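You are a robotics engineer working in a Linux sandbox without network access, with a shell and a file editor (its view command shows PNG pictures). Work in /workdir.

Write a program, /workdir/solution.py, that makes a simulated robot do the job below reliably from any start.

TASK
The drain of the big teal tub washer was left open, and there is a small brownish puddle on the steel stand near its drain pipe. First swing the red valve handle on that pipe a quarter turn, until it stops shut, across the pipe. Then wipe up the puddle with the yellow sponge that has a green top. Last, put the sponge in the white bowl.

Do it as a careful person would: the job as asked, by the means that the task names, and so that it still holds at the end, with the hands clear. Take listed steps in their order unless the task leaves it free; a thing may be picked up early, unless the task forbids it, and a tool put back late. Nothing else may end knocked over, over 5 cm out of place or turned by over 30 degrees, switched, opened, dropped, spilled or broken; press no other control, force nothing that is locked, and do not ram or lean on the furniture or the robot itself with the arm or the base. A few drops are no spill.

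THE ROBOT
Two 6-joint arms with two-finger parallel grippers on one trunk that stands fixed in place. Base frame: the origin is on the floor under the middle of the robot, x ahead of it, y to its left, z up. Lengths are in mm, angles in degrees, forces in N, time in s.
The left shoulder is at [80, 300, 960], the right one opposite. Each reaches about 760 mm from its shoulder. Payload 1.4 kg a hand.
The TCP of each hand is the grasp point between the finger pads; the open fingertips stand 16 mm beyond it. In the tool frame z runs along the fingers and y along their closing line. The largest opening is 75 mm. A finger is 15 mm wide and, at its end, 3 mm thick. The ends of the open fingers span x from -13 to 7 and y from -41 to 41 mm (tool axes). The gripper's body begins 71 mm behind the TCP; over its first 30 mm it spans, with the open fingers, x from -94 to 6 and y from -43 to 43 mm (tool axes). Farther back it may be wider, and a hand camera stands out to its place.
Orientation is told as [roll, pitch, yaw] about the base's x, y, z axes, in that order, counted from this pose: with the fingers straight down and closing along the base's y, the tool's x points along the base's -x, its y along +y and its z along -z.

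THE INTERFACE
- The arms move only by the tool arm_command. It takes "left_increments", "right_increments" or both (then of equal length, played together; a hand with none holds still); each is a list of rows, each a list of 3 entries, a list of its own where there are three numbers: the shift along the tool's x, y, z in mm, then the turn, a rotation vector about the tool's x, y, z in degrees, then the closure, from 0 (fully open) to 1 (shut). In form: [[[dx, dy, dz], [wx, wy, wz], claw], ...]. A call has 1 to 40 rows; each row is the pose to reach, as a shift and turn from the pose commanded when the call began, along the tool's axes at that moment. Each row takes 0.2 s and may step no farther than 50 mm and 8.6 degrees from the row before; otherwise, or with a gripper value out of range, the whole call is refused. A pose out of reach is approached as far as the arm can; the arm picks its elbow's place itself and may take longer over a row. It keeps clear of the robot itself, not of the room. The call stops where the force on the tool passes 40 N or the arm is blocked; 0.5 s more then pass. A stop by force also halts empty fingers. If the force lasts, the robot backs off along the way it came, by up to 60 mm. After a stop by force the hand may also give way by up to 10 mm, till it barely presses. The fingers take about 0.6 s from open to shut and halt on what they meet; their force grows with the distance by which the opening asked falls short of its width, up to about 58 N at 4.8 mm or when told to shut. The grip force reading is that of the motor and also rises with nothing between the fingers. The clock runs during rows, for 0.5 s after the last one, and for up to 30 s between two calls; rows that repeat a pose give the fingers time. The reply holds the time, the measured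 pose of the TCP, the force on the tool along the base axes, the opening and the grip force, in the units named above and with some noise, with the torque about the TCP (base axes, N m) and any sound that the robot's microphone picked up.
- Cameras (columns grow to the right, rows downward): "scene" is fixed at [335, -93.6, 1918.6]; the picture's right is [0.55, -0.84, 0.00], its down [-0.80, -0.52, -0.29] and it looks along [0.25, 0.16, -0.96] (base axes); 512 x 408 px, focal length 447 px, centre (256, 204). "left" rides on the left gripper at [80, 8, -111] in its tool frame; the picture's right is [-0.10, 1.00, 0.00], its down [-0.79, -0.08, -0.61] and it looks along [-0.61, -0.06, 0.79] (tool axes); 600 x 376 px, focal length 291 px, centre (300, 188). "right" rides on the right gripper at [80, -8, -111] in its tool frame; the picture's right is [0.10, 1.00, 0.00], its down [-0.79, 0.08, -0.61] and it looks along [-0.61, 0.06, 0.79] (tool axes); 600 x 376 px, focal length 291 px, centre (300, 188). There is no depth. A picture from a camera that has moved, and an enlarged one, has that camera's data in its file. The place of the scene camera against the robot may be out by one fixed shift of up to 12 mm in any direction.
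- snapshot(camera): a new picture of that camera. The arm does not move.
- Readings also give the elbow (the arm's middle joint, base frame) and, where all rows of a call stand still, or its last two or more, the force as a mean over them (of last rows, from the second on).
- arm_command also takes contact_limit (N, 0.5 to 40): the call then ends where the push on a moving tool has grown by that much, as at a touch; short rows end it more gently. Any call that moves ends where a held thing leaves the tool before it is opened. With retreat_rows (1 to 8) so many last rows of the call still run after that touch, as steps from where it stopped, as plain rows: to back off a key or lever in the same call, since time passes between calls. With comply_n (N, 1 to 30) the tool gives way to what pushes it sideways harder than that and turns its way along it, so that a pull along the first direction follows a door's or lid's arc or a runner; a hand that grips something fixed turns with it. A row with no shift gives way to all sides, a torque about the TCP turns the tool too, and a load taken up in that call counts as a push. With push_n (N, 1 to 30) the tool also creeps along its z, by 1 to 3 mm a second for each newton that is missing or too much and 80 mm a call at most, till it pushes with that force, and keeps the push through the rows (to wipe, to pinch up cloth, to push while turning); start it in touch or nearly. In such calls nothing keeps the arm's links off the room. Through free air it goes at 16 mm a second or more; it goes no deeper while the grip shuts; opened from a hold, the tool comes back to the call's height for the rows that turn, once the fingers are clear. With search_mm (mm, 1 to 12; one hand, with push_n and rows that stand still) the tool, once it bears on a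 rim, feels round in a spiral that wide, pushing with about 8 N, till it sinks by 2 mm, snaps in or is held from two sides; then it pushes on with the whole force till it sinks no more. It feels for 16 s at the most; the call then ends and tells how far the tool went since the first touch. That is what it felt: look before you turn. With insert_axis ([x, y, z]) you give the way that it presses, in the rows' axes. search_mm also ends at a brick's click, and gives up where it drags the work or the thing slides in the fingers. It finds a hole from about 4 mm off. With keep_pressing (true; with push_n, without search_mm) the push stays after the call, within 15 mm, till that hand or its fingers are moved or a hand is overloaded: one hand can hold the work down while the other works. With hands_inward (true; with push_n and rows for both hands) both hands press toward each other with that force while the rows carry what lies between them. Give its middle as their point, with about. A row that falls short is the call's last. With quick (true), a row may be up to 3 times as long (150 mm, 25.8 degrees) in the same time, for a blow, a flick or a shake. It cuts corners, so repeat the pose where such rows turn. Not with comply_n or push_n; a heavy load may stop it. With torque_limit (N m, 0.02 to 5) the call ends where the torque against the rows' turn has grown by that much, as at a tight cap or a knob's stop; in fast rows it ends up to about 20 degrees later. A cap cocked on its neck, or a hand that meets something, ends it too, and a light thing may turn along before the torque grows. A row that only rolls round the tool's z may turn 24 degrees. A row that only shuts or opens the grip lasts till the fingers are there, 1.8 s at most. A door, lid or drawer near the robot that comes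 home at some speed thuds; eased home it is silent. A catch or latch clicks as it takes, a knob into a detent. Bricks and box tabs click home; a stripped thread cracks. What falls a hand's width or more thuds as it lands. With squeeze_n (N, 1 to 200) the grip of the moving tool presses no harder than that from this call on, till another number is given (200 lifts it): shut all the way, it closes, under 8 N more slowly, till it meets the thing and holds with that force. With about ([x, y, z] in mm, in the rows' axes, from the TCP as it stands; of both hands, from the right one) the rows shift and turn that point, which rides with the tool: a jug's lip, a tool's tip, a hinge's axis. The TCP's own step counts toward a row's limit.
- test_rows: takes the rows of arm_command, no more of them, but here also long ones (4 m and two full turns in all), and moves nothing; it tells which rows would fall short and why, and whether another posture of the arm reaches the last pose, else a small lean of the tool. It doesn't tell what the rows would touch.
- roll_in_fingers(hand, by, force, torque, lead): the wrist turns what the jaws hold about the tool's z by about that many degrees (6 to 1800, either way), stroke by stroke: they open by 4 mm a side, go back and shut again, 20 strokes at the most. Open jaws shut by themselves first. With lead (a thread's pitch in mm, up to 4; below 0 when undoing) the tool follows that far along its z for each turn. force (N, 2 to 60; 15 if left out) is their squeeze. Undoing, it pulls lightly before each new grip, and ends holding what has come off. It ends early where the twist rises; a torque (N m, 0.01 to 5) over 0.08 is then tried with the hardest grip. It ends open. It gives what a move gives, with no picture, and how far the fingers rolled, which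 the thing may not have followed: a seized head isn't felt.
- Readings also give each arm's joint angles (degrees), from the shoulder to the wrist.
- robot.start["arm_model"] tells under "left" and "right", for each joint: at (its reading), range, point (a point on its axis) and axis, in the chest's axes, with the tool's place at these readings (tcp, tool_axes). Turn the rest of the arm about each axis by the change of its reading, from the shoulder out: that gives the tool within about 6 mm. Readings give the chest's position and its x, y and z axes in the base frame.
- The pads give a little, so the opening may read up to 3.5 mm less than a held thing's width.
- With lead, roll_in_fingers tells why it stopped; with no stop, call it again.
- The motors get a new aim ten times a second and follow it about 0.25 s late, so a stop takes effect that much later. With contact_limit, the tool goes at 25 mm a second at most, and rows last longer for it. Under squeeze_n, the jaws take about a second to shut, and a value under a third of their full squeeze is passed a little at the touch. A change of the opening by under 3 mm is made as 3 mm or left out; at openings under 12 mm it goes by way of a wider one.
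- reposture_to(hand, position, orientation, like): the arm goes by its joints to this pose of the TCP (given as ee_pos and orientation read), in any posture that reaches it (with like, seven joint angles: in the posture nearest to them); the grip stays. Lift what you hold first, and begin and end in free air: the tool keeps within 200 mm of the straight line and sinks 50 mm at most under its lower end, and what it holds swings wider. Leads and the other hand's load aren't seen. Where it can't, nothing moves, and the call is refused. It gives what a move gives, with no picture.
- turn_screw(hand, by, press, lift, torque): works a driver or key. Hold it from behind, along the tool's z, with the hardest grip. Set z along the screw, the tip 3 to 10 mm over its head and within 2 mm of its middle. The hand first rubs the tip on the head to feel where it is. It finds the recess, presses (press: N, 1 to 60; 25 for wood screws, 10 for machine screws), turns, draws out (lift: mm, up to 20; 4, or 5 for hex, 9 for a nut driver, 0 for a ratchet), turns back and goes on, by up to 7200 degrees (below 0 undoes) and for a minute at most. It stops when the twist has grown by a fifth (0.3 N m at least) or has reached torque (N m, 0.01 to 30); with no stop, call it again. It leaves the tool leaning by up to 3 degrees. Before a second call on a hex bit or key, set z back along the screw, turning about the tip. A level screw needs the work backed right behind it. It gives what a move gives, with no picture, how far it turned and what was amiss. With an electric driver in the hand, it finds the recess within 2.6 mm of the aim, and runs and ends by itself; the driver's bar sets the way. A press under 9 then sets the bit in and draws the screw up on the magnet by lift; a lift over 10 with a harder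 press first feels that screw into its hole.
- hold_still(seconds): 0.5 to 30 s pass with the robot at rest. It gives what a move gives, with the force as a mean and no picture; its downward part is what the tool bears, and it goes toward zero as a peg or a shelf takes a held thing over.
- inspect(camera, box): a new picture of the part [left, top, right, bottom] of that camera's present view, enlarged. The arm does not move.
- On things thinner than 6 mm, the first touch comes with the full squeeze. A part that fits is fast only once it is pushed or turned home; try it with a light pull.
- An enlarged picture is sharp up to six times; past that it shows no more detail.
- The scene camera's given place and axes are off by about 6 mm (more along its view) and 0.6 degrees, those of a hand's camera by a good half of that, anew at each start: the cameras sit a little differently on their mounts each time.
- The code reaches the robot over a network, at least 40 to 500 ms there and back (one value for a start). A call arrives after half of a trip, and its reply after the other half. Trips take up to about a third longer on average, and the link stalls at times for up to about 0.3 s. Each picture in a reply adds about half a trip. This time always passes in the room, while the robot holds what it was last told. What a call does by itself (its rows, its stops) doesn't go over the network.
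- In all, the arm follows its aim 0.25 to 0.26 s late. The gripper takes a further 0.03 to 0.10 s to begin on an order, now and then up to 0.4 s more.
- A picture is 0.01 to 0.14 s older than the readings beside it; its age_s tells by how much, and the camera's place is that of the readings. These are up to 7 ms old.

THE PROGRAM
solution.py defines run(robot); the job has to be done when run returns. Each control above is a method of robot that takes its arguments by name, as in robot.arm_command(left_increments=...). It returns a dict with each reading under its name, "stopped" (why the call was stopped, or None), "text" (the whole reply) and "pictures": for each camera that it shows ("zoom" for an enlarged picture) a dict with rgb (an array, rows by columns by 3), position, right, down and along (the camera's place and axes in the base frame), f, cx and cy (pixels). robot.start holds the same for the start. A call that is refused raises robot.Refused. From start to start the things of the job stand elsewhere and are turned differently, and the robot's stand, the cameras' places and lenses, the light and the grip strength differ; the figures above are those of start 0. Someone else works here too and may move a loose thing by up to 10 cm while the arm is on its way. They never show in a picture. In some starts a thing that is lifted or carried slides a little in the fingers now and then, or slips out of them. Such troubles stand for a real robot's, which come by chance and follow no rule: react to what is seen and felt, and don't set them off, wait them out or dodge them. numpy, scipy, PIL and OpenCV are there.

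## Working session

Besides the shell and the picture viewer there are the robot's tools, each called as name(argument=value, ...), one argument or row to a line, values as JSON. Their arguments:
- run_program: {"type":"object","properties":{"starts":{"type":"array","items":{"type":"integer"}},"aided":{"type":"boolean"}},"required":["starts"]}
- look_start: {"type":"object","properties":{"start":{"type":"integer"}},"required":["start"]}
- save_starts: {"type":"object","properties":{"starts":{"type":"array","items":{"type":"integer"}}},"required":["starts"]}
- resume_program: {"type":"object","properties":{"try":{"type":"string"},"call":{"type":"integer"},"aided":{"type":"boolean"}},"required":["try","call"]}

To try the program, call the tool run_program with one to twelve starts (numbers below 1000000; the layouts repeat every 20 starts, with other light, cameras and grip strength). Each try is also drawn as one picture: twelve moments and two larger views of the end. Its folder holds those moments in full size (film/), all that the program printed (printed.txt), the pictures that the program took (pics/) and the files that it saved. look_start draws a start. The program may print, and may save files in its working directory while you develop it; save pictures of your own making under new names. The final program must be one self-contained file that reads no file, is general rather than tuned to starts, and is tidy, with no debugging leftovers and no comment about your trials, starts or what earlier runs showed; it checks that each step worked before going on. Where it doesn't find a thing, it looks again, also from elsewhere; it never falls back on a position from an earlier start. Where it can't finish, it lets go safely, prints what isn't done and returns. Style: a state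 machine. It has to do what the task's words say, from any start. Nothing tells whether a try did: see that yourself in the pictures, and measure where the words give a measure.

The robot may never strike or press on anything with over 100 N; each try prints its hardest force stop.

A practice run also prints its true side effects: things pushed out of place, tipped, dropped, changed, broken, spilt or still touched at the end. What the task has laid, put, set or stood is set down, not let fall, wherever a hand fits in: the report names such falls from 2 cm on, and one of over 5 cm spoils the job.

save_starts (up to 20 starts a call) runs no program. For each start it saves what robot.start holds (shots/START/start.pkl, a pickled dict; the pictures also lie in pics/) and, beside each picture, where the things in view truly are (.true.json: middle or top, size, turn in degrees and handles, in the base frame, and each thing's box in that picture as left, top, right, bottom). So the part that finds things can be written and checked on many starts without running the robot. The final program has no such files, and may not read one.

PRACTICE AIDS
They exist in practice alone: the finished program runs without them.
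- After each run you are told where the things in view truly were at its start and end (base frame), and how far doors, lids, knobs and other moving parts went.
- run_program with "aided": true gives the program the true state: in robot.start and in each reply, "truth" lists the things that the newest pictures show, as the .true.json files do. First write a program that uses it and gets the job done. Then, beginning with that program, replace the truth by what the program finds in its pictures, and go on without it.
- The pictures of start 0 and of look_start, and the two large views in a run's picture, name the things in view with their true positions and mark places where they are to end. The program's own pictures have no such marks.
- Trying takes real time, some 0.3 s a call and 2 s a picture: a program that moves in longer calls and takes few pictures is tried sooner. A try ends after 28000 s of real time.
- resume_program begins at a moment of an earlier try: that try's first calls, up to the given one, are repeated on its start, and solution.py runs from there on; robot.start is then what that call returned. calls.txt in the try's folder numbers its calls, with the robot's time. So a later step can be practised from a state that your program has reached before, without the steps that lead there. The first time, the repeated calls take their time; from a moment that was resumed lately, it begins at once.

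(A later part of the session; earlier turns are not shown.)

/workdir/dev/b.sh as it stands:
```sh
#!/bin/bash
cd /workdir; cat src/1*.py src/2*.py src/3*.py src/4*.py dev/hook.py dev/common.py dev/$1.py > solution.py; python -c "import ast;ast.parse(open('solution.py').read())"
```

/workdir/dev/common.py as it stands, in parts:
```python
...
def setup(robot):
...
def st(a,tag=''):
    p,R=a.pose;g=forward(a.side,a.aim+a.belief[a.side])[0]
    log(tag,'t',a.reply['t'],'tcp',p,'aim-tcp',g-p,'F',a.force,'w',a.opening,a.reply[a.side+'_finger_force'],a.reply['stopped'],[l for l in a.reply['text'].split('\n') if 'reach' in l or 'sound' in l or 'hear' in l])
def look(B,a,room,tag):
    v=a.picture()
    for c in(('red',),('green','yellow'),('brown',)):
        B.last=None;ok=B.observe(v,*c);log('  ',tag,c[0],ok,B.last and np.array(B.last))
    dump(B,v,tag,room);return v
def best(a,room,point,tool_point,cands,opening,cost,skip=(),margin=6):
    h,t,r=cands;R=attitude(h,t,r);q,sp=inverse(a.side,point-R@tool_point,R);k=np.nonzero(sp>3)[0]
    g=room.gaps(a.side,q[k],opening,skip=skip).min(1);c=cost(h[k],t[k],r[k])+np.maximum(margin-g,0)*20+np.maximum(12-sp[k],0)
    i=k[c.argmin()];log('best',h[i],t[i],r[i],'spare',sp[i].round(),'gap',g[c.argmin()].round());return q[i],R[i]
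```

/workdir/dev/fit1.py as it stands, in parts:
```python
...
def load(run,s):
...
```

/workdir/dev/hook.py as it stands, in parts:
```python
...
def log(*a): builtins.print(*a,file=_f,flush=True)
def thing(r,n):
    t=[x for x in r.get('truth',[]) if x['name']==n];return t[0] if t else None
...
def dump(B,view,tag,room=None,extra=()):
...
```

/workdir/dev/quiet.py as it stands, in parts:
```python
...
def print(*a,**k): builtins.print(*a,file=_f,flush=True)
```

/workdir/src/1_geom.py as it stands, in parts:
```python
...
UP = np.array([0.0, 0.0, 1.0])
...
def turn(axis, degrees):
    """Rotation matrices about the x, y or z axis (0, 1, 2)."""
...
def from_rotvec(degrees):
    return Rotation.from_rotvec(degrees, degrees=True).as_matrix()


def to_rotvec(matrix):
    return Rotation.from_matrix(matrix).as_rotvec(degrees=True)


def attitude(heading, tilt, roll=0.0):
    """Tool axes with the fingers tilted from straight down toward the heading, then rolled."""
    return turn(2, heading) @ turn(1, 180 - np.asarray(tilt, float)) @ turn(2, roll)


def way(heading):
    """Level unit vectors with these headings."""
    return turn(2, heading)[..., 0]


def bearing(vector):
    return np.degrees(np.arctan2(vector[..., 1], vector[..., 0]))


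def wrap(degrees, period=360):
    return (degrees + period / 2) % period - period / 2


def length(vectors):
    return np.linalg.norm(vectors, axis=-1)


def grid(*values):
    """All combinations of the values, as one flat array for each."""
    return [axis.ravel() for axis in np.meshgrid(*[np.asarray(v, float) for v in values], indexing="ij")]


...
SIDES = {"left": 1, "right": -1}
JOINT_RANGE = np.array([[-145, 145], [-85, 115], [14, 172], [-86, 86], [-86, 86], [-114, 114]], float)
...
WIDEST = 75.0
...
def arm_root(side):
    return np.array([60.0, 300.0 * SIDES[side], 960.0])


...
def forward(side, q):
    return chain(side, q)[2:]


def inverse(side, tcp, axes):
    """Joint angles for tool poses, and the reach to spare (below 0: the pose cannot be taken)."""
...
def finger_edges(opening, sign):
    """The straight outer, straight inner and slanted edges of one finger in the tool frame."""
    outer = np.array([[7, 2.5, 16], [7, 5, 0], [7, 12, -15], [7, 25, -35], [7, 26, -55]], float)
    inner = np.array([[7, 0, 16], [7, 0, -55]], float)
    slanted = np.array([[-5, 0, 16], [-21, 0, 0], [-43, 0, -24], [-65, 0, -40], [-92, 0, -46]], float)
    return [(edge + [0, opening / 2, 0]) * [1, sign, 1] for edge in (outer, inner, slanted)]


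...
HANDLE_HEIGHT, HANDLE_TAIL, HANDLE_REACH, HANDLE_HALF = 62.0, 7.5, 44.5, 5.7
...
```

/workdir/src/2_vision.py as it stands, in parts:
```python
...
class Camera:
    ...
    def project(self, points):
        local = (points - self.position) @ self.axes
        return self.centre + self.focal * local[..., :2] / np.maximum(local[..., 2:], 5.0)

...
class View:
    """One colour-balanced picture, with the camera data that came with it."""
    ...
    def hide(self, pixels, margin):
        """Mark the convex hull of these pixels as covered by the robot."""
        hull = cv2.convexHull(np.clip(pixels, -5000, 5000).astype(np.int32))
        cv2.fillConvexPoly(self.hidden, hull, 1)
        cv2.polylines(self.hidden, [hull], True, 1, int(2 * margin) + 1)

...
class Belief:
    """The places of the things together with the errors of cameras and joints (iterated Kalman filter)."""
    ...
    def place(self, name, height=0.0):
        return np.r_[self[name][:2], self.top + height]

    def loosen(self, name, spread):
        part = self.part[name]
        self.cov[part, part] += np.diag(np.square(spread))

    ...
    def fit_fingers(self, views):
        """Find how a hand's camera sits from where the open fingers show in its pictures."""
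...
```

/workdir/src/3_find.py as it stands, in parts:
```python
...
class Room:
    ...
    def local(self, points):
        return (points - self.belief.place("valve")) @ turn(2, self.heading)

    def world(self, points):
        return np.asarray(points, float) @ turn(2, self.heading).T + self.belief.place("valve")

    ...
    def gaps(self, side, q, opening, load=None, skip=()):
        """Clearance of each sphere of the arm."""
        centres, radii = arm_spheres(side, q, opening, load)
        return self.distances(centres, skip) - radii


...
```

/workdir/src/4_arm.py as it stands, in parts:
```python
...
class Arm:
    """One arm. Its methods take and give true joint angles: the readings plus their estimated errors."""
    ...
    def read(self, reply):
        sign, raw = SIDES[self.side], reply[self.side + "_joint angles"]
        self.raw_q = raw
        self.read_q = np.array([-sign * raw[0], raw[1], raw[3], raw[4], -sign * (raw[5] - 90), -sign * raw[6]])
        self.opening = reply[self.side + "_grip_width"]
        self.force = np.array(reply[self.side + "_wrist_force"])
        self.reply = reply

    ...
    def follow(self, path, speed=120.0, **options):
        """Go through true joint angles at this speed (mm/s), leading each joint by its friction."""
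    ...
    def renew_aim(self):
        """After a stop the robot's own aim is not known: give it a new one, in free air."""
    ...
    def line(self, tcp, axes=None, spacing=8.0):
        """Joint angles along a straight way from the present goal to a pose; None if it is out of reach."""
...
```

View /tmp/m.png

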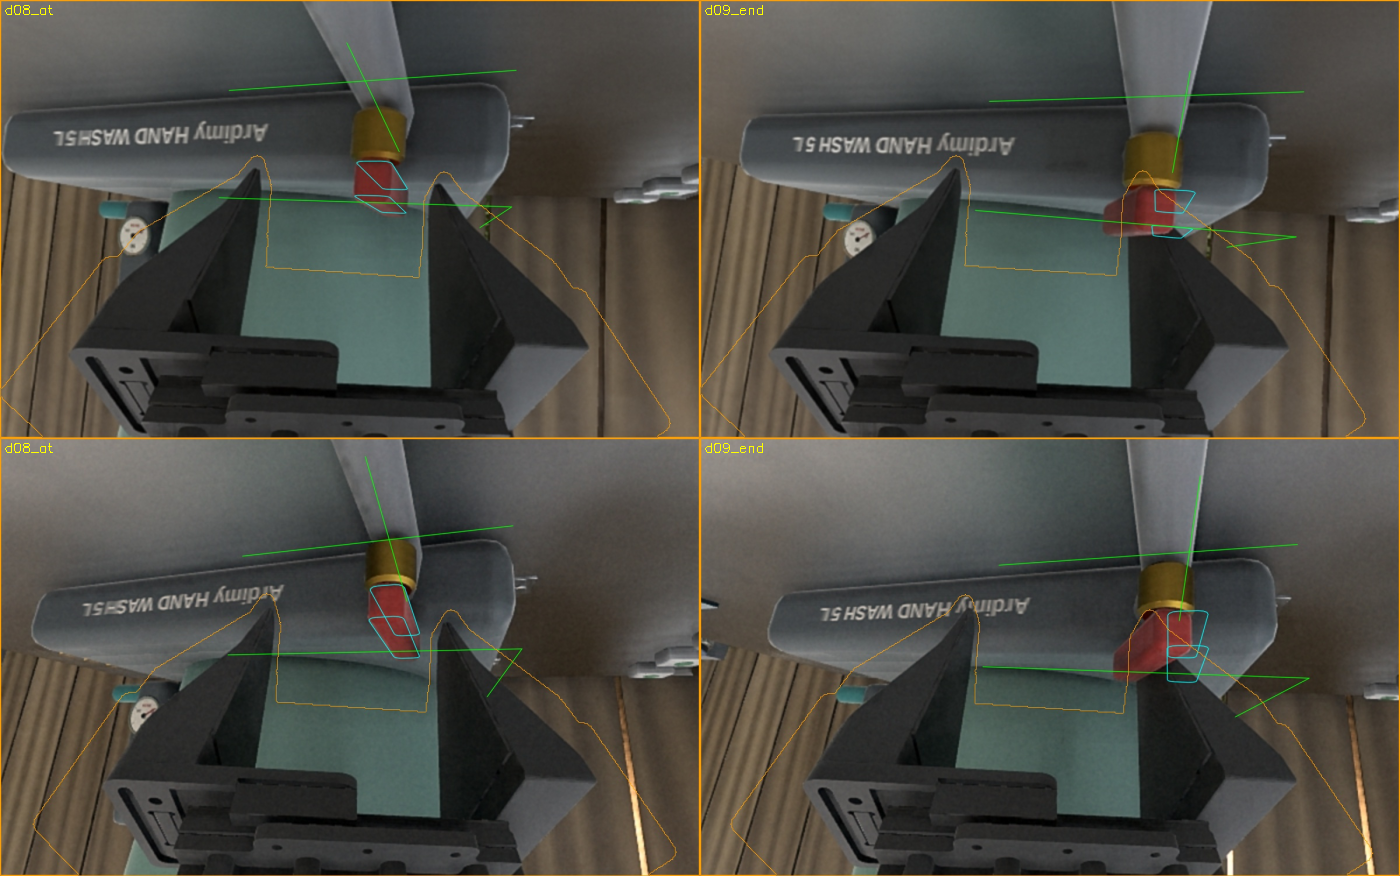

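```bash
cd /workdir; cat > dev/e6.py <<'E'
def run(robot):
    B=Belief();A={s:Arm(robot,s,B) for s in SIDES};rng=np.random.default_rng(int(abs(robot.start['left_ee_pos'][0])*10))
    data=[]
    for s,a in A.items():
        B.x[B.part[s]]=0
        p,R=a.pose;a.follow(a.line(np.r_[p[:2],max(p[2],975)],R@turn(1,-10)));a.renew_aim();a.follow([np.clip(a.q[0]+25*SIDES[s],-70,70),-30,125,40,0,0],200)
    a=A['left'];Arm.FRICTION_LAG=np.zeros(6);a.lead=np.zeros(6)
    a.follow([70,-30,125,40,0,0],200)
    for k in range(14):
        while True:
            r=rng.uniform(450,670);b=rng.uniform(75,100);t=rng.uniform(20,55);R=attitude(b+rng.uniform(-25,25),t,rng.choice([0,0,60]))
            p=arm_root('left')+r*way(b)+[0,0,rng.uniform(-80,20)]
            q,sp=inverse('left',p,R)
            if 6<sp<60:break
        for j in range(7):
            before=a.aim.copy();q0=a.read_q.copy()
            a.follow(q,rng.choice([40,120]) if j else 150)
            if not a.aim_known:log('stopped',a.reply['text']);a.renew_aim();break
            q1=a.read_q.copy();ee=a.reply['left_ee_pos']
            if j==0:robot.hold_still(seconds=2);a.read(robot.hold_still(seconds=.5))
            data.append((k,j,before,q0,a.aim.copy(),q1,a.read_q.copy(),ee))
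            while True:
                p2=p+rng.normal(size=3)*rng.choice([2,6,20]);q,sp=inverse('left',p2,R)
                if sp>4:p=p2;break
    pickle.dump(data,open('data.pkl','wb'))
E
dev/b.sh e6
```

```text
(no output)
```

run_program(
  starts=[0,7,9],
  aided=true,
)

```text
start 0: the program ran to its end; ended at 193 s after 133 calls; force stops 0; side effects: sponge was laid on the spill, not wiped over it; picture: runs/007_start0/film.png
truly, at the start (base frame, mm): washer drain valve middle [673.0, -180.0, 919.0], turned to 90.0 degrees (shut 0.0, open 90.0); sponge middle [529.0, 144.0, 878.0]; enamel bowl middle [687.0, 308.0, 890.0], turned -119.0 degrees; steel beaker middle [590.0, 500.0, 912.0], turned -180.0 degrees; steel beaker middle [590.0, 630.0, 912.0], turned -90.0 degrees; blue flannel middle [633.0, -672.0, 865.0], its own corners [[533.0, -568.0, 865.0], [527.0, -765.0, 865.0], [726.0, -772.0, 865.0], [731.0, -575.0, 865.0]], 100% lying open
truly, at the end (base frame, mm): washer drain valve middle [673.0, -180.0, 919.0], turned to 90.0 degrees (shut 0.0, open 90.0); sponge middle [529.0, 144.0, 878.0]; enamel bowl middle [687.0, 308.0, 890.0], turned -119.0 degrees; blue flannel middle [633.0, -672.0, 865.0], its own corners [[533.0, -568.0, 865.0], [527.0, -765.0, 865.0], [726.0, -772.0, 865.0], [731.0, -575.0, 865.0]], 100% lying open
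truly, parts that move: washer drain valve turns from 0 (shut) to 90 (open) degrees: 90 at the start, 90 to 90 on the way, 90 at the end; steriliser door turns from 0 (shut) to 105 (open) degrees: 0 at the start, 0 to 0 on the way, 0 at the end

start 7: the program ran to its end; ended at 172 s after 133 calls; force stops 0; side effects: sponge was laid on the spill, not wiped over it; picture: runs/007_start7/film.png
truly, at the start (base frame, mm): washer drain valve middle [623.0, -180.0, 919.0], turned to 90.0 degrees (shut 0.0, open 90.0); sponge middle [643.0, 79.0, 878.0]; enamel bowl middle [645.0, 278.0, 890.0], turned 86.0 degrees; steel beaker middle [540.0, 500.0, 912.0], turned -180.0 degrees; steriliser door middle [784.0, 245.0, 987.0], turned to 0.0 degrees (shut 0.0, open 105.0); blue flannel middle [583.0, -672.0, 865.0], its own corners [[483.0, -568.0, 865.0], [477.0, -765.0, 865.0], [676.0, -772.0, 865.0], [681.0, -575.0, 865.0]], 100% lying open
truly, at the end (base frame, mm): washer drain valve middle [623.0, -180.0, 919.0], turned to 90.0 degrees (shut 0.0, open 90.0); sponge middle [643.0, 79.0, 878.0]; enamel bowl middle [645.0, 278.0, 890.0], turned 86.0 degrees; blue flannel middle [583.0, -672.0, 865.0], its own corners [[483.0, -568.0, 865.0], [477.0, -765.0, 865.0], [676.0, -772.0, 865.0], [681.0, -575.0, 865.0]], 100% lying open
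truly, parts that move: washer drain valve turns from 0 (shut) to 90 (open) degrees: 90 at the start, 90 to 90 on the way, 90 at the end; steriliser door turns from 0 (shut) to 105 (open) degrees: 0 at the start, 0 to 0 on the way, 0 at the end

start 9: the program ran to its end; ended at 218 s after 133 calls; force stops 0; side effects: sponge was laid on the spill, not wiped over it; picture: runs/007_start9/film.png
truly, at the start (base frame, mm): washer drain valve middle [623.0, -130.0, 919.0], turned to 90.0 degrees (shut 0.0, open 90.0); sponge middle [680.0, 110.0, 878.0]; enamel bowl middle [628.0, 364.0, 890.0], turned 162.0 degrees; steel beaker middle [540.0, 550.0, 912.0], turned -180.0 degrees; blue flannel middle [583.0, -622.0, 865.0], its own corners [[483.0, -518.0, 865.0], [477.0, -715.0, 865.0], [676.0, -722.0, 865.0], [681.0, -525.0, 865.0]], 100% lying open; steriliser door middle [784.0, 295.0, 987.0], turned to 0.0 degrees (shut 0.0, open 105.0); steel beaker middle [540.0, 680.0, 912.0], turned -90.0 degrees; washing tablet middle [780.0, 100.0, 869.0], turned -90.0 degrees
truly, at the end (base frame, mm): washer drain valve middle [623.0, -130.0, 919.0], turned to 90.0 degrees (shut 0.0, open 90.0); sponge middle [680.0, 110.0, 878.0]; enamel bowl middle [628.0, 364.0, 890.0], turned 162.0 degrees; blue flannel middle [583.0, -622.0, 865.0], its own corners [[483.0, -518.0, 865.0], [477.0, -715.0, 865.0], [676.0, -722.0, 865.0], [681.0, -525.0, 865.0]], 100% lying open
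truly, parts that move: washer drain valve turns from 0 (shut) to 90 (open) degrees: 90 at the start, 90 to 90 on the way, 90 at the end; steriliser door turns from 0 (shut) to 105 (open) degrees: 0 at the start, 0 to 0 on the way, 0 at the end
```

```bash
cd /workdir; cat > dev/t_track.py <<'E'
import pickle,numpy as np,sys
import matplotlib;matplotlib.use('Agg');import matplotlib.pyplot as plt
fig,ax=plt.subplots(3,6,figsize=(20,10))
for i,s in enumerate((0,7,9)):
    D=pickle.load(open(f'runs/007_start{s}/data.pkl','rb'))
    before,q0,aim,q1,q2=[np.array([d[k] for d in D]) for k in (2,3,4,5,6)];j=np.array([d[1] for d in D])
    for k in range(6):
        x=np.clip(aim[:,k]-q0[:,k],-5,5);ax[i,k].scatter(x,aim[:,k]-q1[:,k],s=10,c=j==0);ax[i,k].set_ylim(-1.5,1.5);ax[i,k].grid()
    print(s,'creep',np.round(np.abs((q2-q1)[j==0]).mean(0),2))
plt.tight_layout();plt.savefig('/tmp/m.png',dpi=70)
E
python dev/t_track.py
```

```text
Traceback (most recent call last):
  File "/workdir/dev/t_track.py", line 2, in <module>
    import matplotlib;matplotlib.use('Agg');import matplotlib.pyplot as plt
    ^^^^^^^^^^^^^^^^^
ModuleNotFoundError: No module named 'matplotlib'
```

View /tmp/m.png

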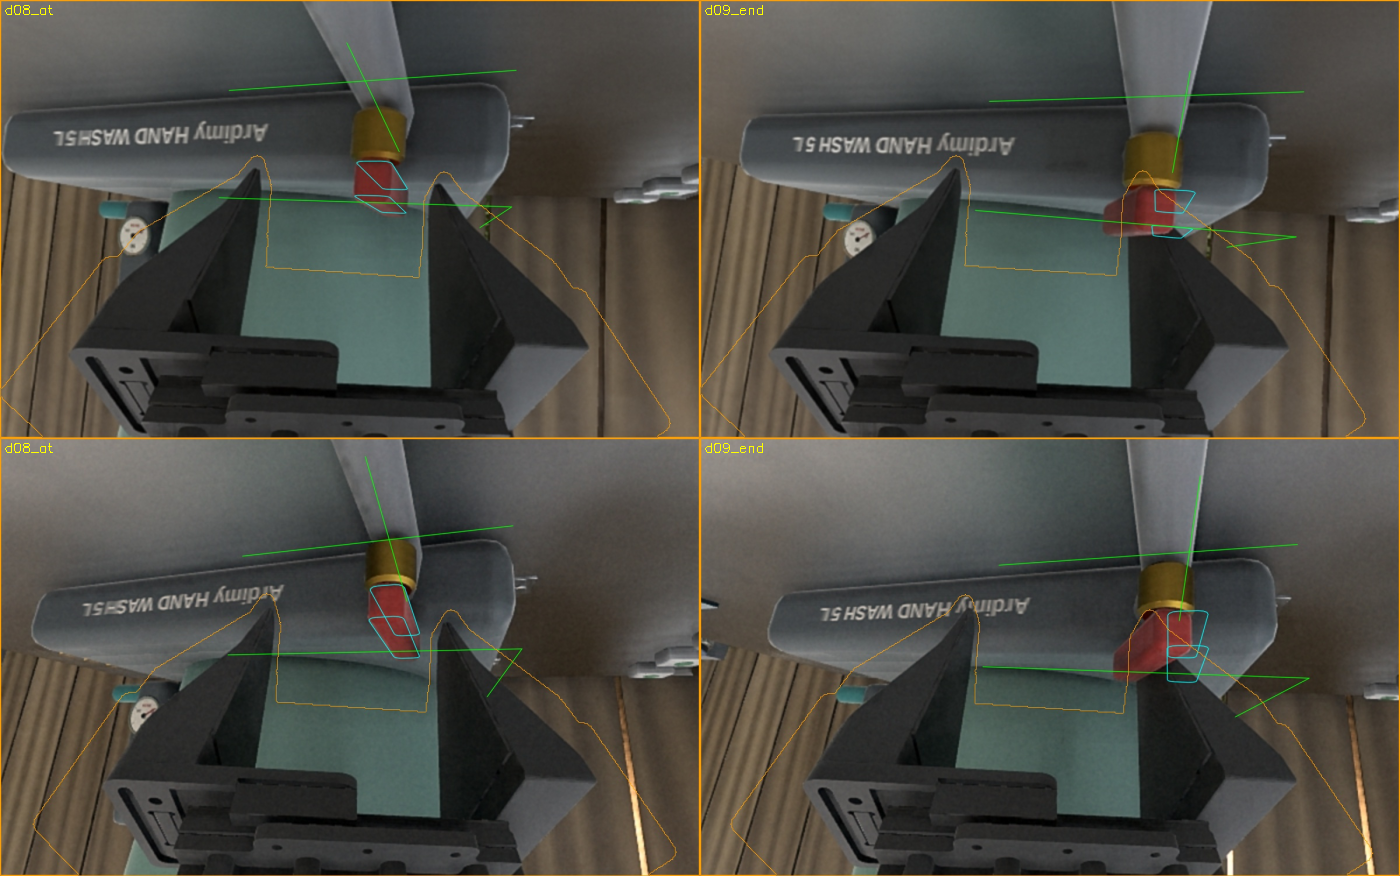

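```bash
cd /workdir; cat > dev/t_track.py <<'E'
import pickle,numpy as np,sys,cv2
im=np.full((3*260,6*240,3),255,np.uint8)
for i,s in enumerate((0,7,9)):
    D=pickle.load(open(f'runs/007_start{s}/data.pkl','rb'))
    before,q0,aim,q1,q2=[np.array([d[k] for d in D]) for k in (2,3,4,5,6)];j=np.array([d[1] for d in D])
    for k in range(6):
        cx,cy=k*240+120,i*260+130
        for v in (-1,-.5,0,.5,1):cv2.line(im,(cx-105,int(cy-v*80)),(cx+105,int(cy-v*80)),(200,200,200) if v else (0,0,0))
        cv2.line(im,(cx,cy-120),(cx,cy+120),(0,0,0))
        x=np.clip(aim[:,k]-q0[:,k],-5,5)
        for a,b,c in zip(x,aim[:,k]-q1[:,k],j):cv2.circle(im,(int(cx+a*20),int(cy-np.clip(b,-1.55,1.55)*80)),2,(255,0,0) if c else (0,0,255),-1)
    print(s,'creep',np.round(np.abs((q2-q1)[j==0]).mean(0),2))
cv2.imwrite('/tmp/m.png',im)
E
python dev/t_track.py
```

```text
0 creep [0.01 0.03 0.11 0.05 0.01 0.01]
7 creep [0.02 0.03 0.04 0.01 0.03 0.02]
9 creep [0.02 0.04 0.03 0.04 0.04 0.02]
```

View /tmp/m.png

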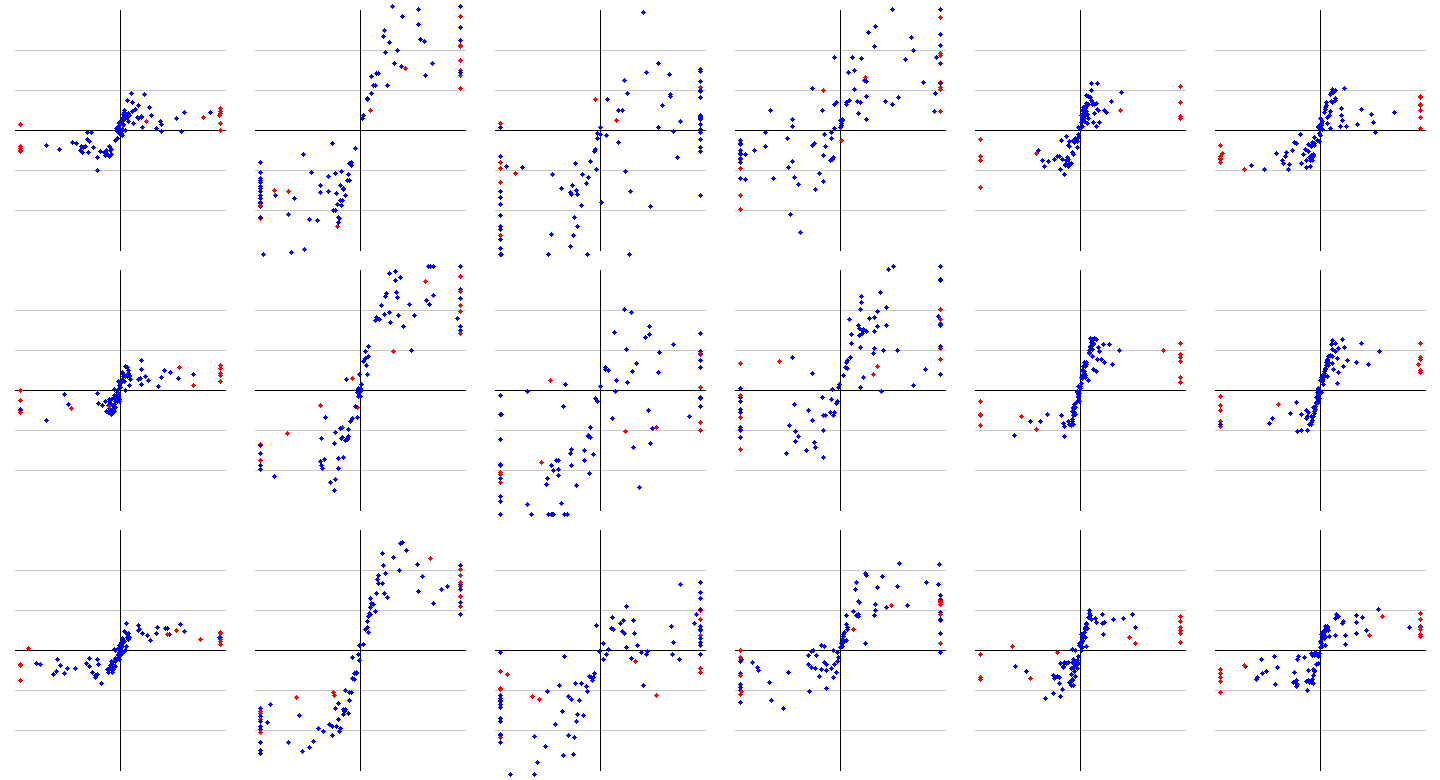

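```bash
cd /workdir; cat > dev/t_track2.py <<'E'
import pickle,numpy as np,sys
from scipy.optimize import least_squares
exec(open('src/1_geom.py').read());np.set_printoptions(precision=2,suppress=True,linewidth=200)
S=[]
for s in (0,7,9):
    D=pickle.load(open(f'runs/007_start{s}/data.pkl','rb'));S.append([np.array([d[k] for d in D]) for k in (0,1,2,3,4,5)])
def res(x,S,openloop=False):
    out=[]
    for K,j,before,q0,aim,q1 in S:
        c=aim+x[6:]
        if openloop:
            q=q0[0].copy();P=[]
            for a in c:q=np.clip(q,a-x[:6],a+x[:6]);P.append(q)
            P=np.array(P)
        else:P=np.clip(q0,c-x[:6],c+x[:6])
        e=forward('left',q1)[0]-forward('left',P)[0];e=np.einsum('ni,nij->nj',e,turn(2,aim[:,0]))
        out.append(np.c_[e,2*(q1-P)])
    return np.vstack(out)
for ol in (False,True):
  for T in [S[:1],S[1:2],S[2:],S]:
    r=least_squares(lambda x:res(x,T,ol).ravel(),np.r_[.2,.9,.5,.5,.4,.4,np.zeros(6)],loss='soft_l1',f_scale=2)
    e=res(r.x,T,ol);print(ol,r.x,'rms',e.std(0)[:3],'mean',e.mean(0)[:3],'max',abs(e).max(0)[:3])
e=res(r.x,S,True);j=np.concatenate([s[1] for s in S]);print(e[j==0].std(0),e[j>0].std(0))
aim=np.vstack([s[4] for s in S]);print(np.corrcoef(e[:,5],e[:,4])[0,1],np.corrcoef(e[:,5],e[:,6])[0,1],np.corrcoef(e[:,5],aim[:,2])[0,1])
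print(np.c_[aim[:98,2],e[:98,:3],e[:98,4:7]/2][:40])
E
python dev/t_track2.py
```

```text
False [ 0.21  0.92  0.52  0.43  0.36  0.3   0.03 -0.06  0.38 -0.21  0.02  0.03] rms [1.02 0.93 2.15] mean [-0.07 -0.02 -0.26] max [4.96 2.68 7.52]
False [ 0.19  0.97  0.65  0.46  0.44  0.36  0.01 -0.08  0.42 -0.17 -0.02  0.  ] rms [1.15 0.78 2.25] mean [-0.07 -0.02  0.24] max [3.37 2.2  6.68]
False [ 0.2   0.85  0.44  0.37  0.26  0.3   0.02  0.05  0.28 -0.14  0.01  0.  ] rms [0.68 0.72 1.27] mean [0.01 0.02 0.03] max [2.13 2.3  5.15]
False [ 0.2   0.9   0.52  0.41  0.35  0.32  0.01 -0.03  0.37 -0.18 -0.02  0.01] rms [0.98 0.84 2.  ] mean [-0.05 -0.    0.02] max [4.95 2.84 7.51]
True [ 0.2   0.9   0.5   0.44  0.35  0.31  0.04 -0.05  0.36 -0.21  0.06  0.03] rms [0.94 0.92 2.35] mean [ 0.01 -0.02 -0.13] max [3.21 2.66 8.73]
True [ 0.18  0.92  0.55  0.35  0.39  0.35  0.01 -0.15  0.54 -0.25 -0.01 -0.02] rms [1.19 0.83 2.35] mean [ 0.05 -0.01  0.1 ] max [3.7  3.12 8.82]
True [ 0.2   0.84  0.42  0.34  0.24  0.3   0.02  0.06  0.27 -0.12 -0.    0.  ] rms [0.7  0.76 1.33] mean [0.04 0.01 0.04] max [1.92 2.16 5.16]
True [ 0.2   0.88  0.47  0.36  0.33  0.33  0.02 -0.04  0.39 -0.19  0.01  0.  ] rms [0.98 0.87 2.14] mean [ 0.01 -0.01  0.04] max [3.74 3.48 9.18]
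[1.36 0.89 2.37 0.19 0.57 1.09 0.71 0.33 0.24] [0.9  0.86 2.1  0.19 0.62 1.14 0.77 0.3  0.28]
-0.7535860882931369 -0.845291132264922 -0.25271156235402853
[[34.22 -0.4   0.82 -1.64 -0.13  0.62 -0.4 ]
 [29.49  0.9  -0.13  0.68 -0.21  0.35 -0.45]
 [39.76 -0.28 -0.17 -3.61  0.69 -0.67  0.45]
 [46.58  0.38 -0.78  0.8  -0.22  0.31 -0.3 ]
 [46.61 -0.6  -0.78  0.16 -0.32  0.58 -0.29]
 [39.86  1.47  1.11  4.53 -0.59  0.38 -0.6 ]
 [39.99  1.47  0.34  3.97 -0.59  0.48 -0.66]
 [58.33  0.85  0.34 -0.29  0.27 -0.44  0.19]
 [57.13 -0.07  0.88 -0.96  0.17 -0.19  0.21]
 [61.35  1.17  0.32 -0.38  0.26 -0.36  0.03]
 [60.94  0.79 -0.15 -0.13  0.17 -0.26  0.03]
 [79.5   1.08  1.62  0.97  0.12 -0.41  0.24]
 [79.94  0.24  0.94  0.12  0.05 -0.15  0.14]
 [89.99 -1.29 -1.33  1.05 -0.31  0.2   0.14]
 [63.94  2.75 -0.07  3.13  0.05 -0.2  -0.67]
 [67.14 -1.99 -0.29 -6.17  0.05  1.05 -0.69]
 [78.17 -0.02  0.44 -0.43  0.06 -0.08  0.13]
 [77.14  0.46  0.97 -1.31  0.28 -0.3   0.2 ]
 [77.73  1.26 -0.03 -0.54  0.28 -0.3  -0.06]
 [76.22 -0.18  0.61 -2.67  0.28 -0.08  0.13]
 [75.85 -0.12  0.34 -2.52  0.28 -0.11  0.13]
 [40.39  0.13  0.05 -0.9  -0.12  0.46 -0.38]
 [39.1   0.67  0.01 -1.42 -0.18  0.74 -0.74]
 [40.08 -0.82 -0.79 -2.49 -0.63  1.71 -1.08]
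 [47.23  1.32  0.36  3.3  -0.43  0.36 -0.68]
 [46.18  1.02  0.36  2.62 -0.43  0.46 -0.68]
 [36.26  1.48  0.68  2.56 -0.2   0.08 -0.5 ]
 [34.79  0.68  0.32 -1.05 -0.08  0.45 -0.49]
 [50.68  0.48  0.69  1.32 -0.08 -0.09 -0.04]
 [51.88 -0.45 -0.26 -0.34 -0.29  0.61 -0.41]
 [53.34 -0.42  0.62 -0.05 -0.14  0.25 -0.11]
 [53.83  0.02  0.14  0.19 -0.1   0.16 -0.13]
 [37.84 -0.96  0.26 -1.27 -0.69  1.6  -0.96]
 [41.76 -1.74 -1.43 -3.24 -0.67  1.93 -1.07]
 [38.66 -0.91 -1.73 -1.41 -0.67  1.58 -0.95]
 [33.68 -0.42 -0.31  1.73  0.24 -0.94  0.83]
 [36.44 -1.04 -0.58  0.24  0.24 -0.75  0.89]
 [37.77 -0.02 -2.2   3.    0.34 -1.38  1.11]
 [30.34  0.81 -0.24  4.14  0.09 -0.9   0.42]
 [37.38 -1.12  0.07 -7.56  0.81 -0.39  0.57]]
```

```bash
cd /workdir; cat > src/4_arm.py <<'E'
# ---------------------------------------------------------------- moving an arm

def travel(side, path):
    """The tool's shifts and turns from each set of joint angles to the next."""
    tcp, axes = forward(side, path)
    return length(np.diff(tcp, axis=0)), length(to_rotvec(axes[1:] @ np.swapaxes(axes[:-1], 1, 2)))


def between(start, end, count):
    """So many evenly spaced steps that lead from start to end."""
    return np.linspace(start, end, int(max(1, np.ceil(count))) + 1)[1:]


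class Arm:
    """One arm. Its methods take and give true joint angles: the readings plus their estimated errors.

    The joints are springs with friction. So the aim that is sent leads the target by the friction,
    by the sag, and by the give under the force that the tool is to exert.
    """

    FRICTION = np.array([0.2, 0.88, 0.48, 0.38, 0.33, 0.32])
    SAG = np.array([0, 0, 0.38, -0.19, 0, 0])
    STIFFNESS = np.radians([80e3, 80e3, 80e3, 10e3, 10e3, 10e3])

    def __init__(self, robot, side, belief):
        self.robot, self.side, self.belief = robot, side, belief
        self.claw = 0.0
        self.load = None
        self.read(robot.start)
        self.start_afresh(aim_known=False)

    def start_afresh(self, aim_known):
        self.aim, self.target, self.aim_known = self.read_q.copy(), self.read_q.copy(), aim_known
        self.lead, self.trim, self.push = np.zeros(6), np.zeros(6), np.zeros(3)

    def read(self, reply):
        sign, raw = SIDES[self.side], reply[self.side + "_joint angles"]
        self.read_q = np.array([-sign * raw[0], raw[1], raw[3], raw[4], -sign * (raw[5] - 90), -sign * raw[6]])
        self.opening = reply[self.side + "_grip_width"]
        self.reply = reply

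    @property
    def q(self):
        return self.read_q + self.belief[self.side]

    @property
    def pose(self):
        return forward(self.side, self.q)

    @property
    def goal(self):
        """Where the arm was last told to be."""
        return self.target + self.belief[self.side]

    def give(self, q, push):
        """By how much the joints yield when the tool exerts this force."""
        nudged = forward(self.side, q + 0.01 * np.eye(6))[0] - forward(self.side, q)[0]
        return np.degrees(nudged / 0.01) @ push / self.STIFFNESS

    def send(self, aims, **options):
        """Play joint-angle aims as rows; tells whether all of them ran."""
        aims = np.vstack([self.aim, aims])
        shifts, swings = travel(self.side, aims)
        aims = np.vstack([between(a, b, max(shift / 44, swing / 7.5))
                          for a, b, shift, swing in zip(aims, aims[1:], shifts, swings)])
        for first in range(0, len(aims), 40):
            tcp, axes = forward(self.side, self.aim)
            part = aims[first:first + 40]
            rows = [[((p - tcp) @ axes).tolist(), to_rotvec(axes.T @ r).tolist(), self.claw]
                    for p, r in zip(*forward(self.side, part))]
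            self.read(self.robot.arm_command(**{self.side + "_increments": rows}, **options))
            self.aim = part[-1]
            if self.reply["stopped"] or "out of reach" in self.reply["text"]:
                self.start_afresh(aim_known=False)
                return False
        return True

    def follow(self, path, speed=120.0, push=(0, 0, 0), **options):
        """Go through joint angles at this speed (mm/s) while the tool's force changes evenly to push."""
        targets = [self.target]
        for goal in np.atleast_2d(path) - self.belief[self.side]:
            shifts, swings = travel(self.side, np.linspace(targets[-1], goal, 21))
            targets += list(between(targets[-1], goal, max(100 * shifts.max() / speed, 240 * swings.max() / speed)))
        targets += [targets[-1]] * int(length(push - self.push) / 2.5 + 2 - len(targets))
        aims = []
        for target, force in zip(targets[1:], between(self.push, push, len(targets) - 1)):
            self.lead = np.clip(self.lead + 8 * (target - self.target), -self.FRICTION, self.FRICTION)
            self.target, self.push = target, force
            aims.append(target + self.lead + self.trim - self.SAG + self.give(target, force))
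        return self.send(np.clip(aims, JOINT_RANGE[:, 0] + 1, JOINT_RANGE[:, 1] - 1), **options)

    def settle(self, tolerance=2.0):
        """In free air, trim the aim until the readings put the tool where it should be."""
        for _ in range(3):
            tcp, axes = forward(self.side, self.target)
            miss = tcp - forward(self.side, self.read_q)[0]
            shifted, spare = inverse(self.side, tcp + miss * min(0.8, 6 / max(length(miss), 1)), axes)
            if length(miss) < tolerance or spare < 0.5:
                return
            change = shifted - self.target
            self.trim = self.trim + change
            self.lead = np.clip(self.lead + 8 * change, -self.FRICTION, self.FRICTION)
            self.follow(self.goal)

    def renew_aim(self):
        """After a stop the robot's own aim is not known: give it a new one where the arm is."""
        if not self.aim_known:
            self.start_afresh(aim_known=True)
            tcp, axes = forward(self.side, self.read_q)
            angles = Rotation.from_matrix(axes @ attitude(0, 0).T).as_euler("xyz", degrees=True)
            try:
                self.read(self.robot.reposture_to(hand=self.side, position=tcp.tolist(), orientation=angles.tolist(),
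                                                  like=self.reply[self.side + "_joint angles"]))
            except self.robot.Refused:
                self.aim_known = False

    def grip(self, opening, **options):
        self.claw = float(np.clip(1 - opening / WIDEST, 0, 1))
        self.send([self.aim] * 3, **options)

    def line(self, tcp, axes=None, spacing=8.0):
        """Joint angles along a straight way from the present goal to a pose; None if it is out of reach."""
        start, start_axes = forward(self.side, self.goal)
        swing = np.zeros(3) if axes is None else to_rotvec(start_axes.T @ axes)
        share = between(0, 1, max(length(tcp - start) / spacing, length(swing) / 3))[:, None]
        q, spare = inverse(self.side, start + share * (tcp - start), start_axes @ from_rotvec(share * swing))
        return q if spare.min() > -1 else None

    def picture(self):
        view = View(self.robot.snapshot(camera=self.side)["pictures"][self.side], self.side)
        view.q, view.opening = self.read_q.copy(), self.opening
        camera = self.belief.camera(view, in_tool_frame=True)
        for sign in (1, -1):
            outer, inner, slanted = finger_edges(self.opening, sign)
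            view.hide(camera.project(np.vstack([outer[:2], slanted[:2]])), 5)
            view.hide(camera.project(np.vstack([outer[1:], inner[1:], slanted[1:]])), 6)
        view.hide(camera.project(np.array([[7, y, z] for y in (-66, 66) for z in (-56, -90)])), 6)
        self.belief.loosen(self.side, Belief.JOINT_PLAY)
        return view

E
sed -i "s/,'F',a.force,/,'F',a.reply[a.side+'_wrist_force'],/" dev/common.py
cat > dev/e7.py <<'E'
GAP=40.;PAD=np.array([-5,GAP/2,4.])
def swing_pose(room,angle,first,heading,tilt):
    lead=np.radians(heading-np.clip(angle,-90,first)+15)
    roll=np.degrees(np.arctan2(np.sin(lead),np.cos(lead)*np.cos(np.radians(tilt)))).clip(0,None)
    axes=attitude(room.heading+heading,tilt,roll)
    reach=np.interp(angle,[-50,0],[38,35])
    touch=np.asarray(reach)[...,None]*way(angle)+HANDLE_HALF*way(angle+90)+67*UP
    return room.world(touch)-axes@PAD,axes
def run(robot):
    B,A,room,sc=setup(robot)
    T=thing(robot.start,'washer drain valve');side=min(SIDES,key=lambda s:length((B.place('valve')-arm_root(s))[:2]));a=A[side]
    b=bearing(B.place('valve')-arm_root(side));vs=[]
    for off,roll in(([-170,-30,170],-20),([-130,40,130],20),([-60,15,100],0)):
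        q,R=best(a,room,room.world(off),np.zeros(3),grid(b+np.arange(-20,21,5),np.arange(10,70,4),[roll]),75,lambda h,t,r:t+abs(h-b),margin=20)
        a.follow(q,150);vs.append(look(B,a,room,'look'))
        if len(vs)==2: log('fingers',B.fit_fingers(vs),B.last,B[side+' mount'])
    log('valve',B['valve'],B.top,T and T['pivot'],B[side],np.sqrt(np.diag(B.cov))[B.part['valve']])
    first=wrap(B['valve'][2]-room.heading);ang=np.arange(first+15,-106,-10);opts=[]
    for h in np.arange(-45,31,5.):
        for t in np.arange(10,70,2.):
            q,sp=inverse(side,*swing_pose(room,ang,first,h,t))
            if sp.min()>8:
                g=room.gaps(side,q,GAP,skip=('handle',)).min();opts.append((t+.25*abs(h+15)+5*max(3-g,0),h,t,g,sp.min(),q[-1]))
    opts.sort(key=lambda o:o[0]);log(opts[0]);_,h,t=opts[0][:3]
    a.grip(GAP);p,R=swing_pose(room,first+15,first,h,t)
    a.follow(inverse(side,p-R[:,2]*22+8*UP,R)[0],80);look(B,a,room,'pre')
    p,R=swing_pose(room,first+15,first,h,t);a.follow(a.line(p,R),40);st(a,'in');a.settle();st(a,'settled');look(B,a,room,'at')
    cmd=first+15;f=0;slide=None;est=cmd
    for k in range(60):
        if est-cmd<5: cmd-=7
        elif True: f+=1.5
        if est-cmd<-3: f=max(f-1,0)
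        if cmd<first and f==0:f=4
        p,R=swing_pose(room,cmd,first,h,t);n=way(room.heading+max(min(est,first),-90)-90);over=R[2,1]/np.hypot(*R[:2,1])
        ok=a.follow(inverse(side,p,R)[0],40,push=f*(n-.7*over*UP))
        p,R=a.pose;pad=room.local(p+R@PAD-.6*f*n);r=length(pad[:2]);was=est;est=bearing(pad)-np.degrees(np.arcsin(HANDLE_HALF/r))
        v=thing(a.reply,'washer drain valve')
        log('cmd %.0f est %.0f true %.1f f %.1f r %.0f z %.0f'%(cmd,est,v['now']-90,f,r,pad[2]),'dq',a.q-a.goal,'F',a.reply[side+'_wrist_force'],a.opening,a.reply['stopped'])
        if was-est>3: slide=f
        if not ok or f>28 or cmd<-125 or (est<-65 and f>slide+5.5):break
    dump(B,a.picture(),'end',room)
    a.renew_aim();a.follow(a.q);st(a,'relaxed');p,R=a.pose;a.follow(a.line(p+9*R[:,1]),30);a.follow(a.line(p+9*R[:,1]-30*R[:,2]+15*UP),60)
    B.x[B.part['valve']][2]=room.heading-90;B.loosen('valve',[0,0,20]);look(B,a,room,'after');log(wrap(B['valve'][2]-room.heading))
    q,R=best(a,room,room.world([-40,-15,150]),np.zeros(3),grid(b+np.arange(-20,21,5),np.arange(10,70,4),[0]),75,lambda h,t,r:t+abs(h-b),margin=20)
    a.follow(q);a.grip(75);look(B,a,room,'after');log(wrap(B['valve'][2]-room.heading))
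E
dev/b.sh e7
```

```text
(no output)
```

run_program(
  starts=[0,4],
  aided=true,
)

```text
start 0: the program ran to its end; ended at 54 s after 43 calls; force stops 0; side effects: sponge was laid on the spill, not wiped over it; picture: runs/008_start0/film.png
truly, at the start (base frame, mm): washer drain valve middle [673.0, -180.0, 919.0], turned to 90.0 degrees (shut 0.0, open 90.0); sponge middle [529.0, 144.0, 878.0]; enamel bowl middle [687.0, 308.0, 890.0], turned -119.0 degrees; steel beaker middle [590.0, 500.0, 912.0], turned -180.0 degrees; steel beaker middle [590.0, 630.0, 912.0], turned -90.0 degrees; blue flannel middle [633.0, -672.0, 865.0], its own corners [[533.0, -568.0, 865.0], [527.0, -765.0, 865.0], [726.0, -772.0, 865.0], [731.0, -575.0, 865.0]], 100% lying open
truly, at the end (base frame, mm): washer drain valve middle [670.0, -188.0, 919.0], turned to 53.7 degrees (shut 0.0, open 90.0); sponge middle [529.0, 144.0, 878.0]; enamel bowl middle [687.0, 308.0, 890.0], turned -119.0 degrees; washer lid middle [877.0, -300.0, 1139.0], turned to -0.0 degrees (shut 0.0, open 92.0); steel beaker middle [590.0, 500.0, 912.0], turned -180.0 degrees; washing tablet middle [830.0, 50.0, 869.0], turned -90.0 degrees; steel beaker middle [590.0, 630.0, 912.0], turned -90.0 degrees; washing tablet middle [890.0, 50.0, 869.0], turned -90.0 degrees; washing tablet middle [950.0, 50.0, 869.0], turned -90.0 degrees
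truly, parts that move: washer drain valve turns from 0 (shut) to 90 (open) degrees: 90 at the start, 53.7 to 90 on the way, 53.7 at the end; steriliser door turns from 0 (shut) to 105 (open) degrees: 0 at the start, 0 to 0 on the way, 0 at the end; washer lid turns from 0 (shut) to 92 (open) degrees: -0 at the start, -0 to -0 on the way, -0 at the end; washer crank turns from 0 (shut) to 360 (open) degrees: 0 at the start, 0 to 0 on the way, 0 at the end

start 4: the program ran to its end; ended at 42 s after 37 calls; force stops 0; side effects: sponge was laid on the spill, not wiped over it; picture: runs/008_start4/film.png
truly, at the start (base frame, mm): washer drain valve middle [723.0, -80.0, 919.0], turned to 90.0 degrees (shut 0.0, open 90.0); sponge middle [584.0, 156.0, 878.0]; enamel bowl middle [790.0, 362.0, 890.0], turned 169.0 degrees; steel beaker middle [640.0, 600.0, 912.0], turned -180.0 degrees; blue flannel middle [683.0, -572.0, 865.0], its own corners [[583.0, -468.0, 865.0], [577.0, -665.0, 865.0], [776.0, -672.0, 865.0], [781.0, -475.0, 865.0]], 100% lying open
truly, at the end (base frame, mm): washer drain valve middle [723.0, -80.0, 919.0], turned to 89.8 degrees (shut 0.0, open 90.0); sponge middle [584.0, 156.0, 878.0]; enamel bowl middle [790.0, 362.0, 890.0], turned 169.0 degrees; washer lid middle [927.0, -200.0, 1139.0], turned to -0.0 degrees (shut 0.0, open 92.0); washing tablet middle [880.0, 150.0, 869.0], turned -90.0 degrees; washing tablet middle [940.0, 150.0, 869.0], turned -90.0 degrees; steel beaker middle [640.0, 600.0, 912.0], turned -180.0 degrees; washing tablet middle [1000.0, 150.0, 869.0], turned -90.0 degrees
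truly, parts that move: washer drain valve turns from 0 (shut) to 90 (open) degrees: 90 at the start, 89.8 to 90 on the way, 89.8 at the end; washer lid turns from 0 (shut) to 92 (open) degrees: -0 at the start, -0 to -0 on the way, -0 at the end; washer crank turns from 0 (shut) to 360 (open) degrees: 0 at the start, 0 to 0 on the way, 0 at the end
```

```bash
cd /workdir; tail -n +19 runs/008_start0/log.txt | grep -v "green\|brown"; tail -n +19 runs/008_start4/log.txt| grep -v "green\|brown"
```

```text
valve [ 660.1 -176.9  360.1] 860.3005780786406 [660.0, -180.0, 901.0] [-0.2  0.3  0.4  0.5 -0.4  5.1] [3.1 4.6 0.4]
(np.float64(46.5), np.float64(-5.0), np.float64(44.0), np.float64(7.543290982443523), np.float64(8.869567112629113), array([  7.6,  35.6,  88.5,  12.5,   8.7, 106.3]))
   pre red True [0.4 2.5]
in t 28.9 tcp [ 679.2 -177.1  924.4] aim-tcp [ 1.9 -1.6 -4. ] F [-3.9, -0.2, -0.1] w 40.0 0.0 None []
settled t 28.9 tcp [ 679.2 -177.1  924.4] aim-tcp [ 1.9 -1.6 -4. ] F [-3.9, -0.2, -0.1] w 40.0 0.0 None []
   at red False [1.7 4.9]
cmd 8 est 9 true 0.0 f 0.0 r 36 z 67 dq [ 0.1  0.5 -0.9  0.5  0.1  0.2] F [4.5, 3.0, 2.1] 40.0 None
cmd 1 est 4 true 0.0 f 0.0 r 36 z 67 dq [ 0.1  0.6 -1.2  0.6 -0.   0.2] F [-8.4, -1.2, -1.7] 40.0 None
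cmd -6 est 5 true 0.0 f 4.0 r 38 z 66 dq [ 0.4  0.1  0.3 -0.9  0.1 -0.5] F [12.6, 7.0, 2.0] 40.4 None
cmd -6 est 3 true 0.0 f 5.5 r 37 z 67 dq [ 0.1 -0.1  0.4 -0.7 -0.3 -0.3] F [15.1, 10.4, 2.4] 40.5 None
cmd -6 est 4 true -0.1 f 7.0 r 37 z 66 dq [ 0.1 -0.4  1.2 -1.3 -0.2 -0.3] F [-6.9, 4.7, -1.9] 40.6 None
cmd -6 est 3 true -0.1 f 8.5 r 37 z 66 dq [ 0.  -0.5  1.4 -1.5 -0.2 -0.4] F [7.9, 10.5, 2.3] 40.7 None
cmd -6 est 3 true -0.2 f 10.0 r 37 z 66 dq [-0.1 -0.5  1.4 -1.3 -0.2 -0.5] F [0.4, 10.1, 0.0] 40.8 None
cmd -6 est 2 true -0.3 f 11.5 r 37 z 65 dq [-0.2  0.   0.3 -0.3 -0.1 -0.6] F [-14.8, 8.9, -3.7] 41.0 None
cmd -6 est -5 true -6.4 f 13.0 r 37 z 65 dq [-0.6 -0.1  0.5 -0.5  0.1 -1. ] F [6.9, 12.7, 1.7] 40.9 None
cmd -13 est -17 true -18.9 f 13.0 r 37 z 65 dq [-0.7 -0.4  0.8 -0.4  0.7 -1.9] F [10.7, 13.1, 4.0] 40.9 None
cmd -20 est -24 true -27.3 f 13.0 r 37 z 64 dq [-0.5 -0.4  0.6  0.5  1.1 -1.8] F [11.8, 12.5, 5.4] 41.0 None
cmd -27 est -29 true -31.4 f 13.0 r 37 z 63 dq [-0.3 -0.1  0.   1.2  1.1 -1.9] F [12.7, 13.3, 5.3] 41.0 None
cmd -34 est -24 true -36.3 f 13.0 r 41 z 71 dq [0. 0. 0. 0. 0. 0.] F [1.1, -0.3, 1.2] 40.0 stopped in row 3 (right hand): the arm was blocked (hand on something outside); the commanded pose is now the measured one
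relaxed t 45.5 tcp [ 676.  -198.2  920.4] aim-tcp [ 0.4  0.3 -0.1] F [-4.6, -0.5, 0.1] w 40.0 0.1 None []
   after red True [0.2 9.2]
-36.64421098228172
best 10.306810587296706 42.0 0.0 spare 23.0 gap 62.0
   after red True [0.1 1.9]
-36.85616113638423
valve [718.1 -85.9  -0.1] 860.9669647961041 [710.0, -80.0, 901.0] [ 0.1  0.1  0.  -1.   1.  -4.4] [3.3 5.  0.4]
(np.float64(67.75), np.float64(0.0), np.float64(64.0), np.float64(5.068383429118967), np.float64(10.160833328487684), array([ 16.6,  49.4,  82. , -14.2,  16.6, 105.1]))
   pre red True [0.5 1.7]
in t 26.5 tcp [740.  -83.  918.3] aim-tcp [ 0.5 -3.1 -6.8] F [-12.5, -4.2, -1.2] w 40.0 0.0 None []
settled t 26.5 tcp [740.  -83.  918.3] aim-tcp [ 0.5 -3.1 -6.8] F [-12.5, -4.2, -1.2] w 40.0 0.0 None []
   at red True [1.2 5.1]
cmd 10 est 11 true 0.0 f 0.0 r 36 z 67 dq [-0.   0.3 -0.7  0.3 -0.3 -0.1] F [-17.5, -7.0, -0.5] 40.0 None
cmd 3 est 6 true 0.0 f 0.0 r 36 z 70 dq [ 0.1 -0.  -0.4 -0.1 -0.2 -0.2] F [-1.7, 0.6, -1.3] 40.0 None
cmd -4 est 5 true 0.0 f 4.0 r 37 z 69 dq [ 0.2 -0.1  0.5 -1.4 -0.2 -0.1] F [14.9, 10.3, 1.2] 40.3 None
cmd -4 est 5 true 0.0 f 5.5 r 37 z 68 dq [ 0.1 -0.3  1.1 -1.9 -0.3  0. ] F [11.1, 9.0, 0.8] 40.7 None
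cmd -4 est 4 true -0.1 f 7.0 r 37 z 69 dq [-0.  -0.3  0.9 -1.6 -0.2  0. ] F [5.0, 8.4, -0.1] 40.7 None
cmd -4 est 2 true -0.1 f 8.5 r 37 z 68 dq [-0.1 -0.1  0.3 -0.8 -0.1 -0.3] F [6.8, 11.1, 2.4] 40.7 None
cmd -4 est 13 true -0.2 f 10.0 r 41 z 76 dq [0. 0. 0. 0. 0. 0.] F [-1.8, -0.6, -0.6] 40.0 stopped in row 1 (right hand): the arm was blocked (hand on something outside); the commanded pose is now the measured one
relaxed t 34.8 tcp [747.1 -88.7 924.3] aim-tcp [0.6 0.5 3. ] F [-8.7, -2.8, -1.1] w 40.0 0.1 None []
   after red False [ 3.3 29.2]
-90.0
best 18.328129164173465 58.0 0.0 spare 18.0 gap 69.0
   after red True [ 0.2 21.9]
2.6747792318271877
```

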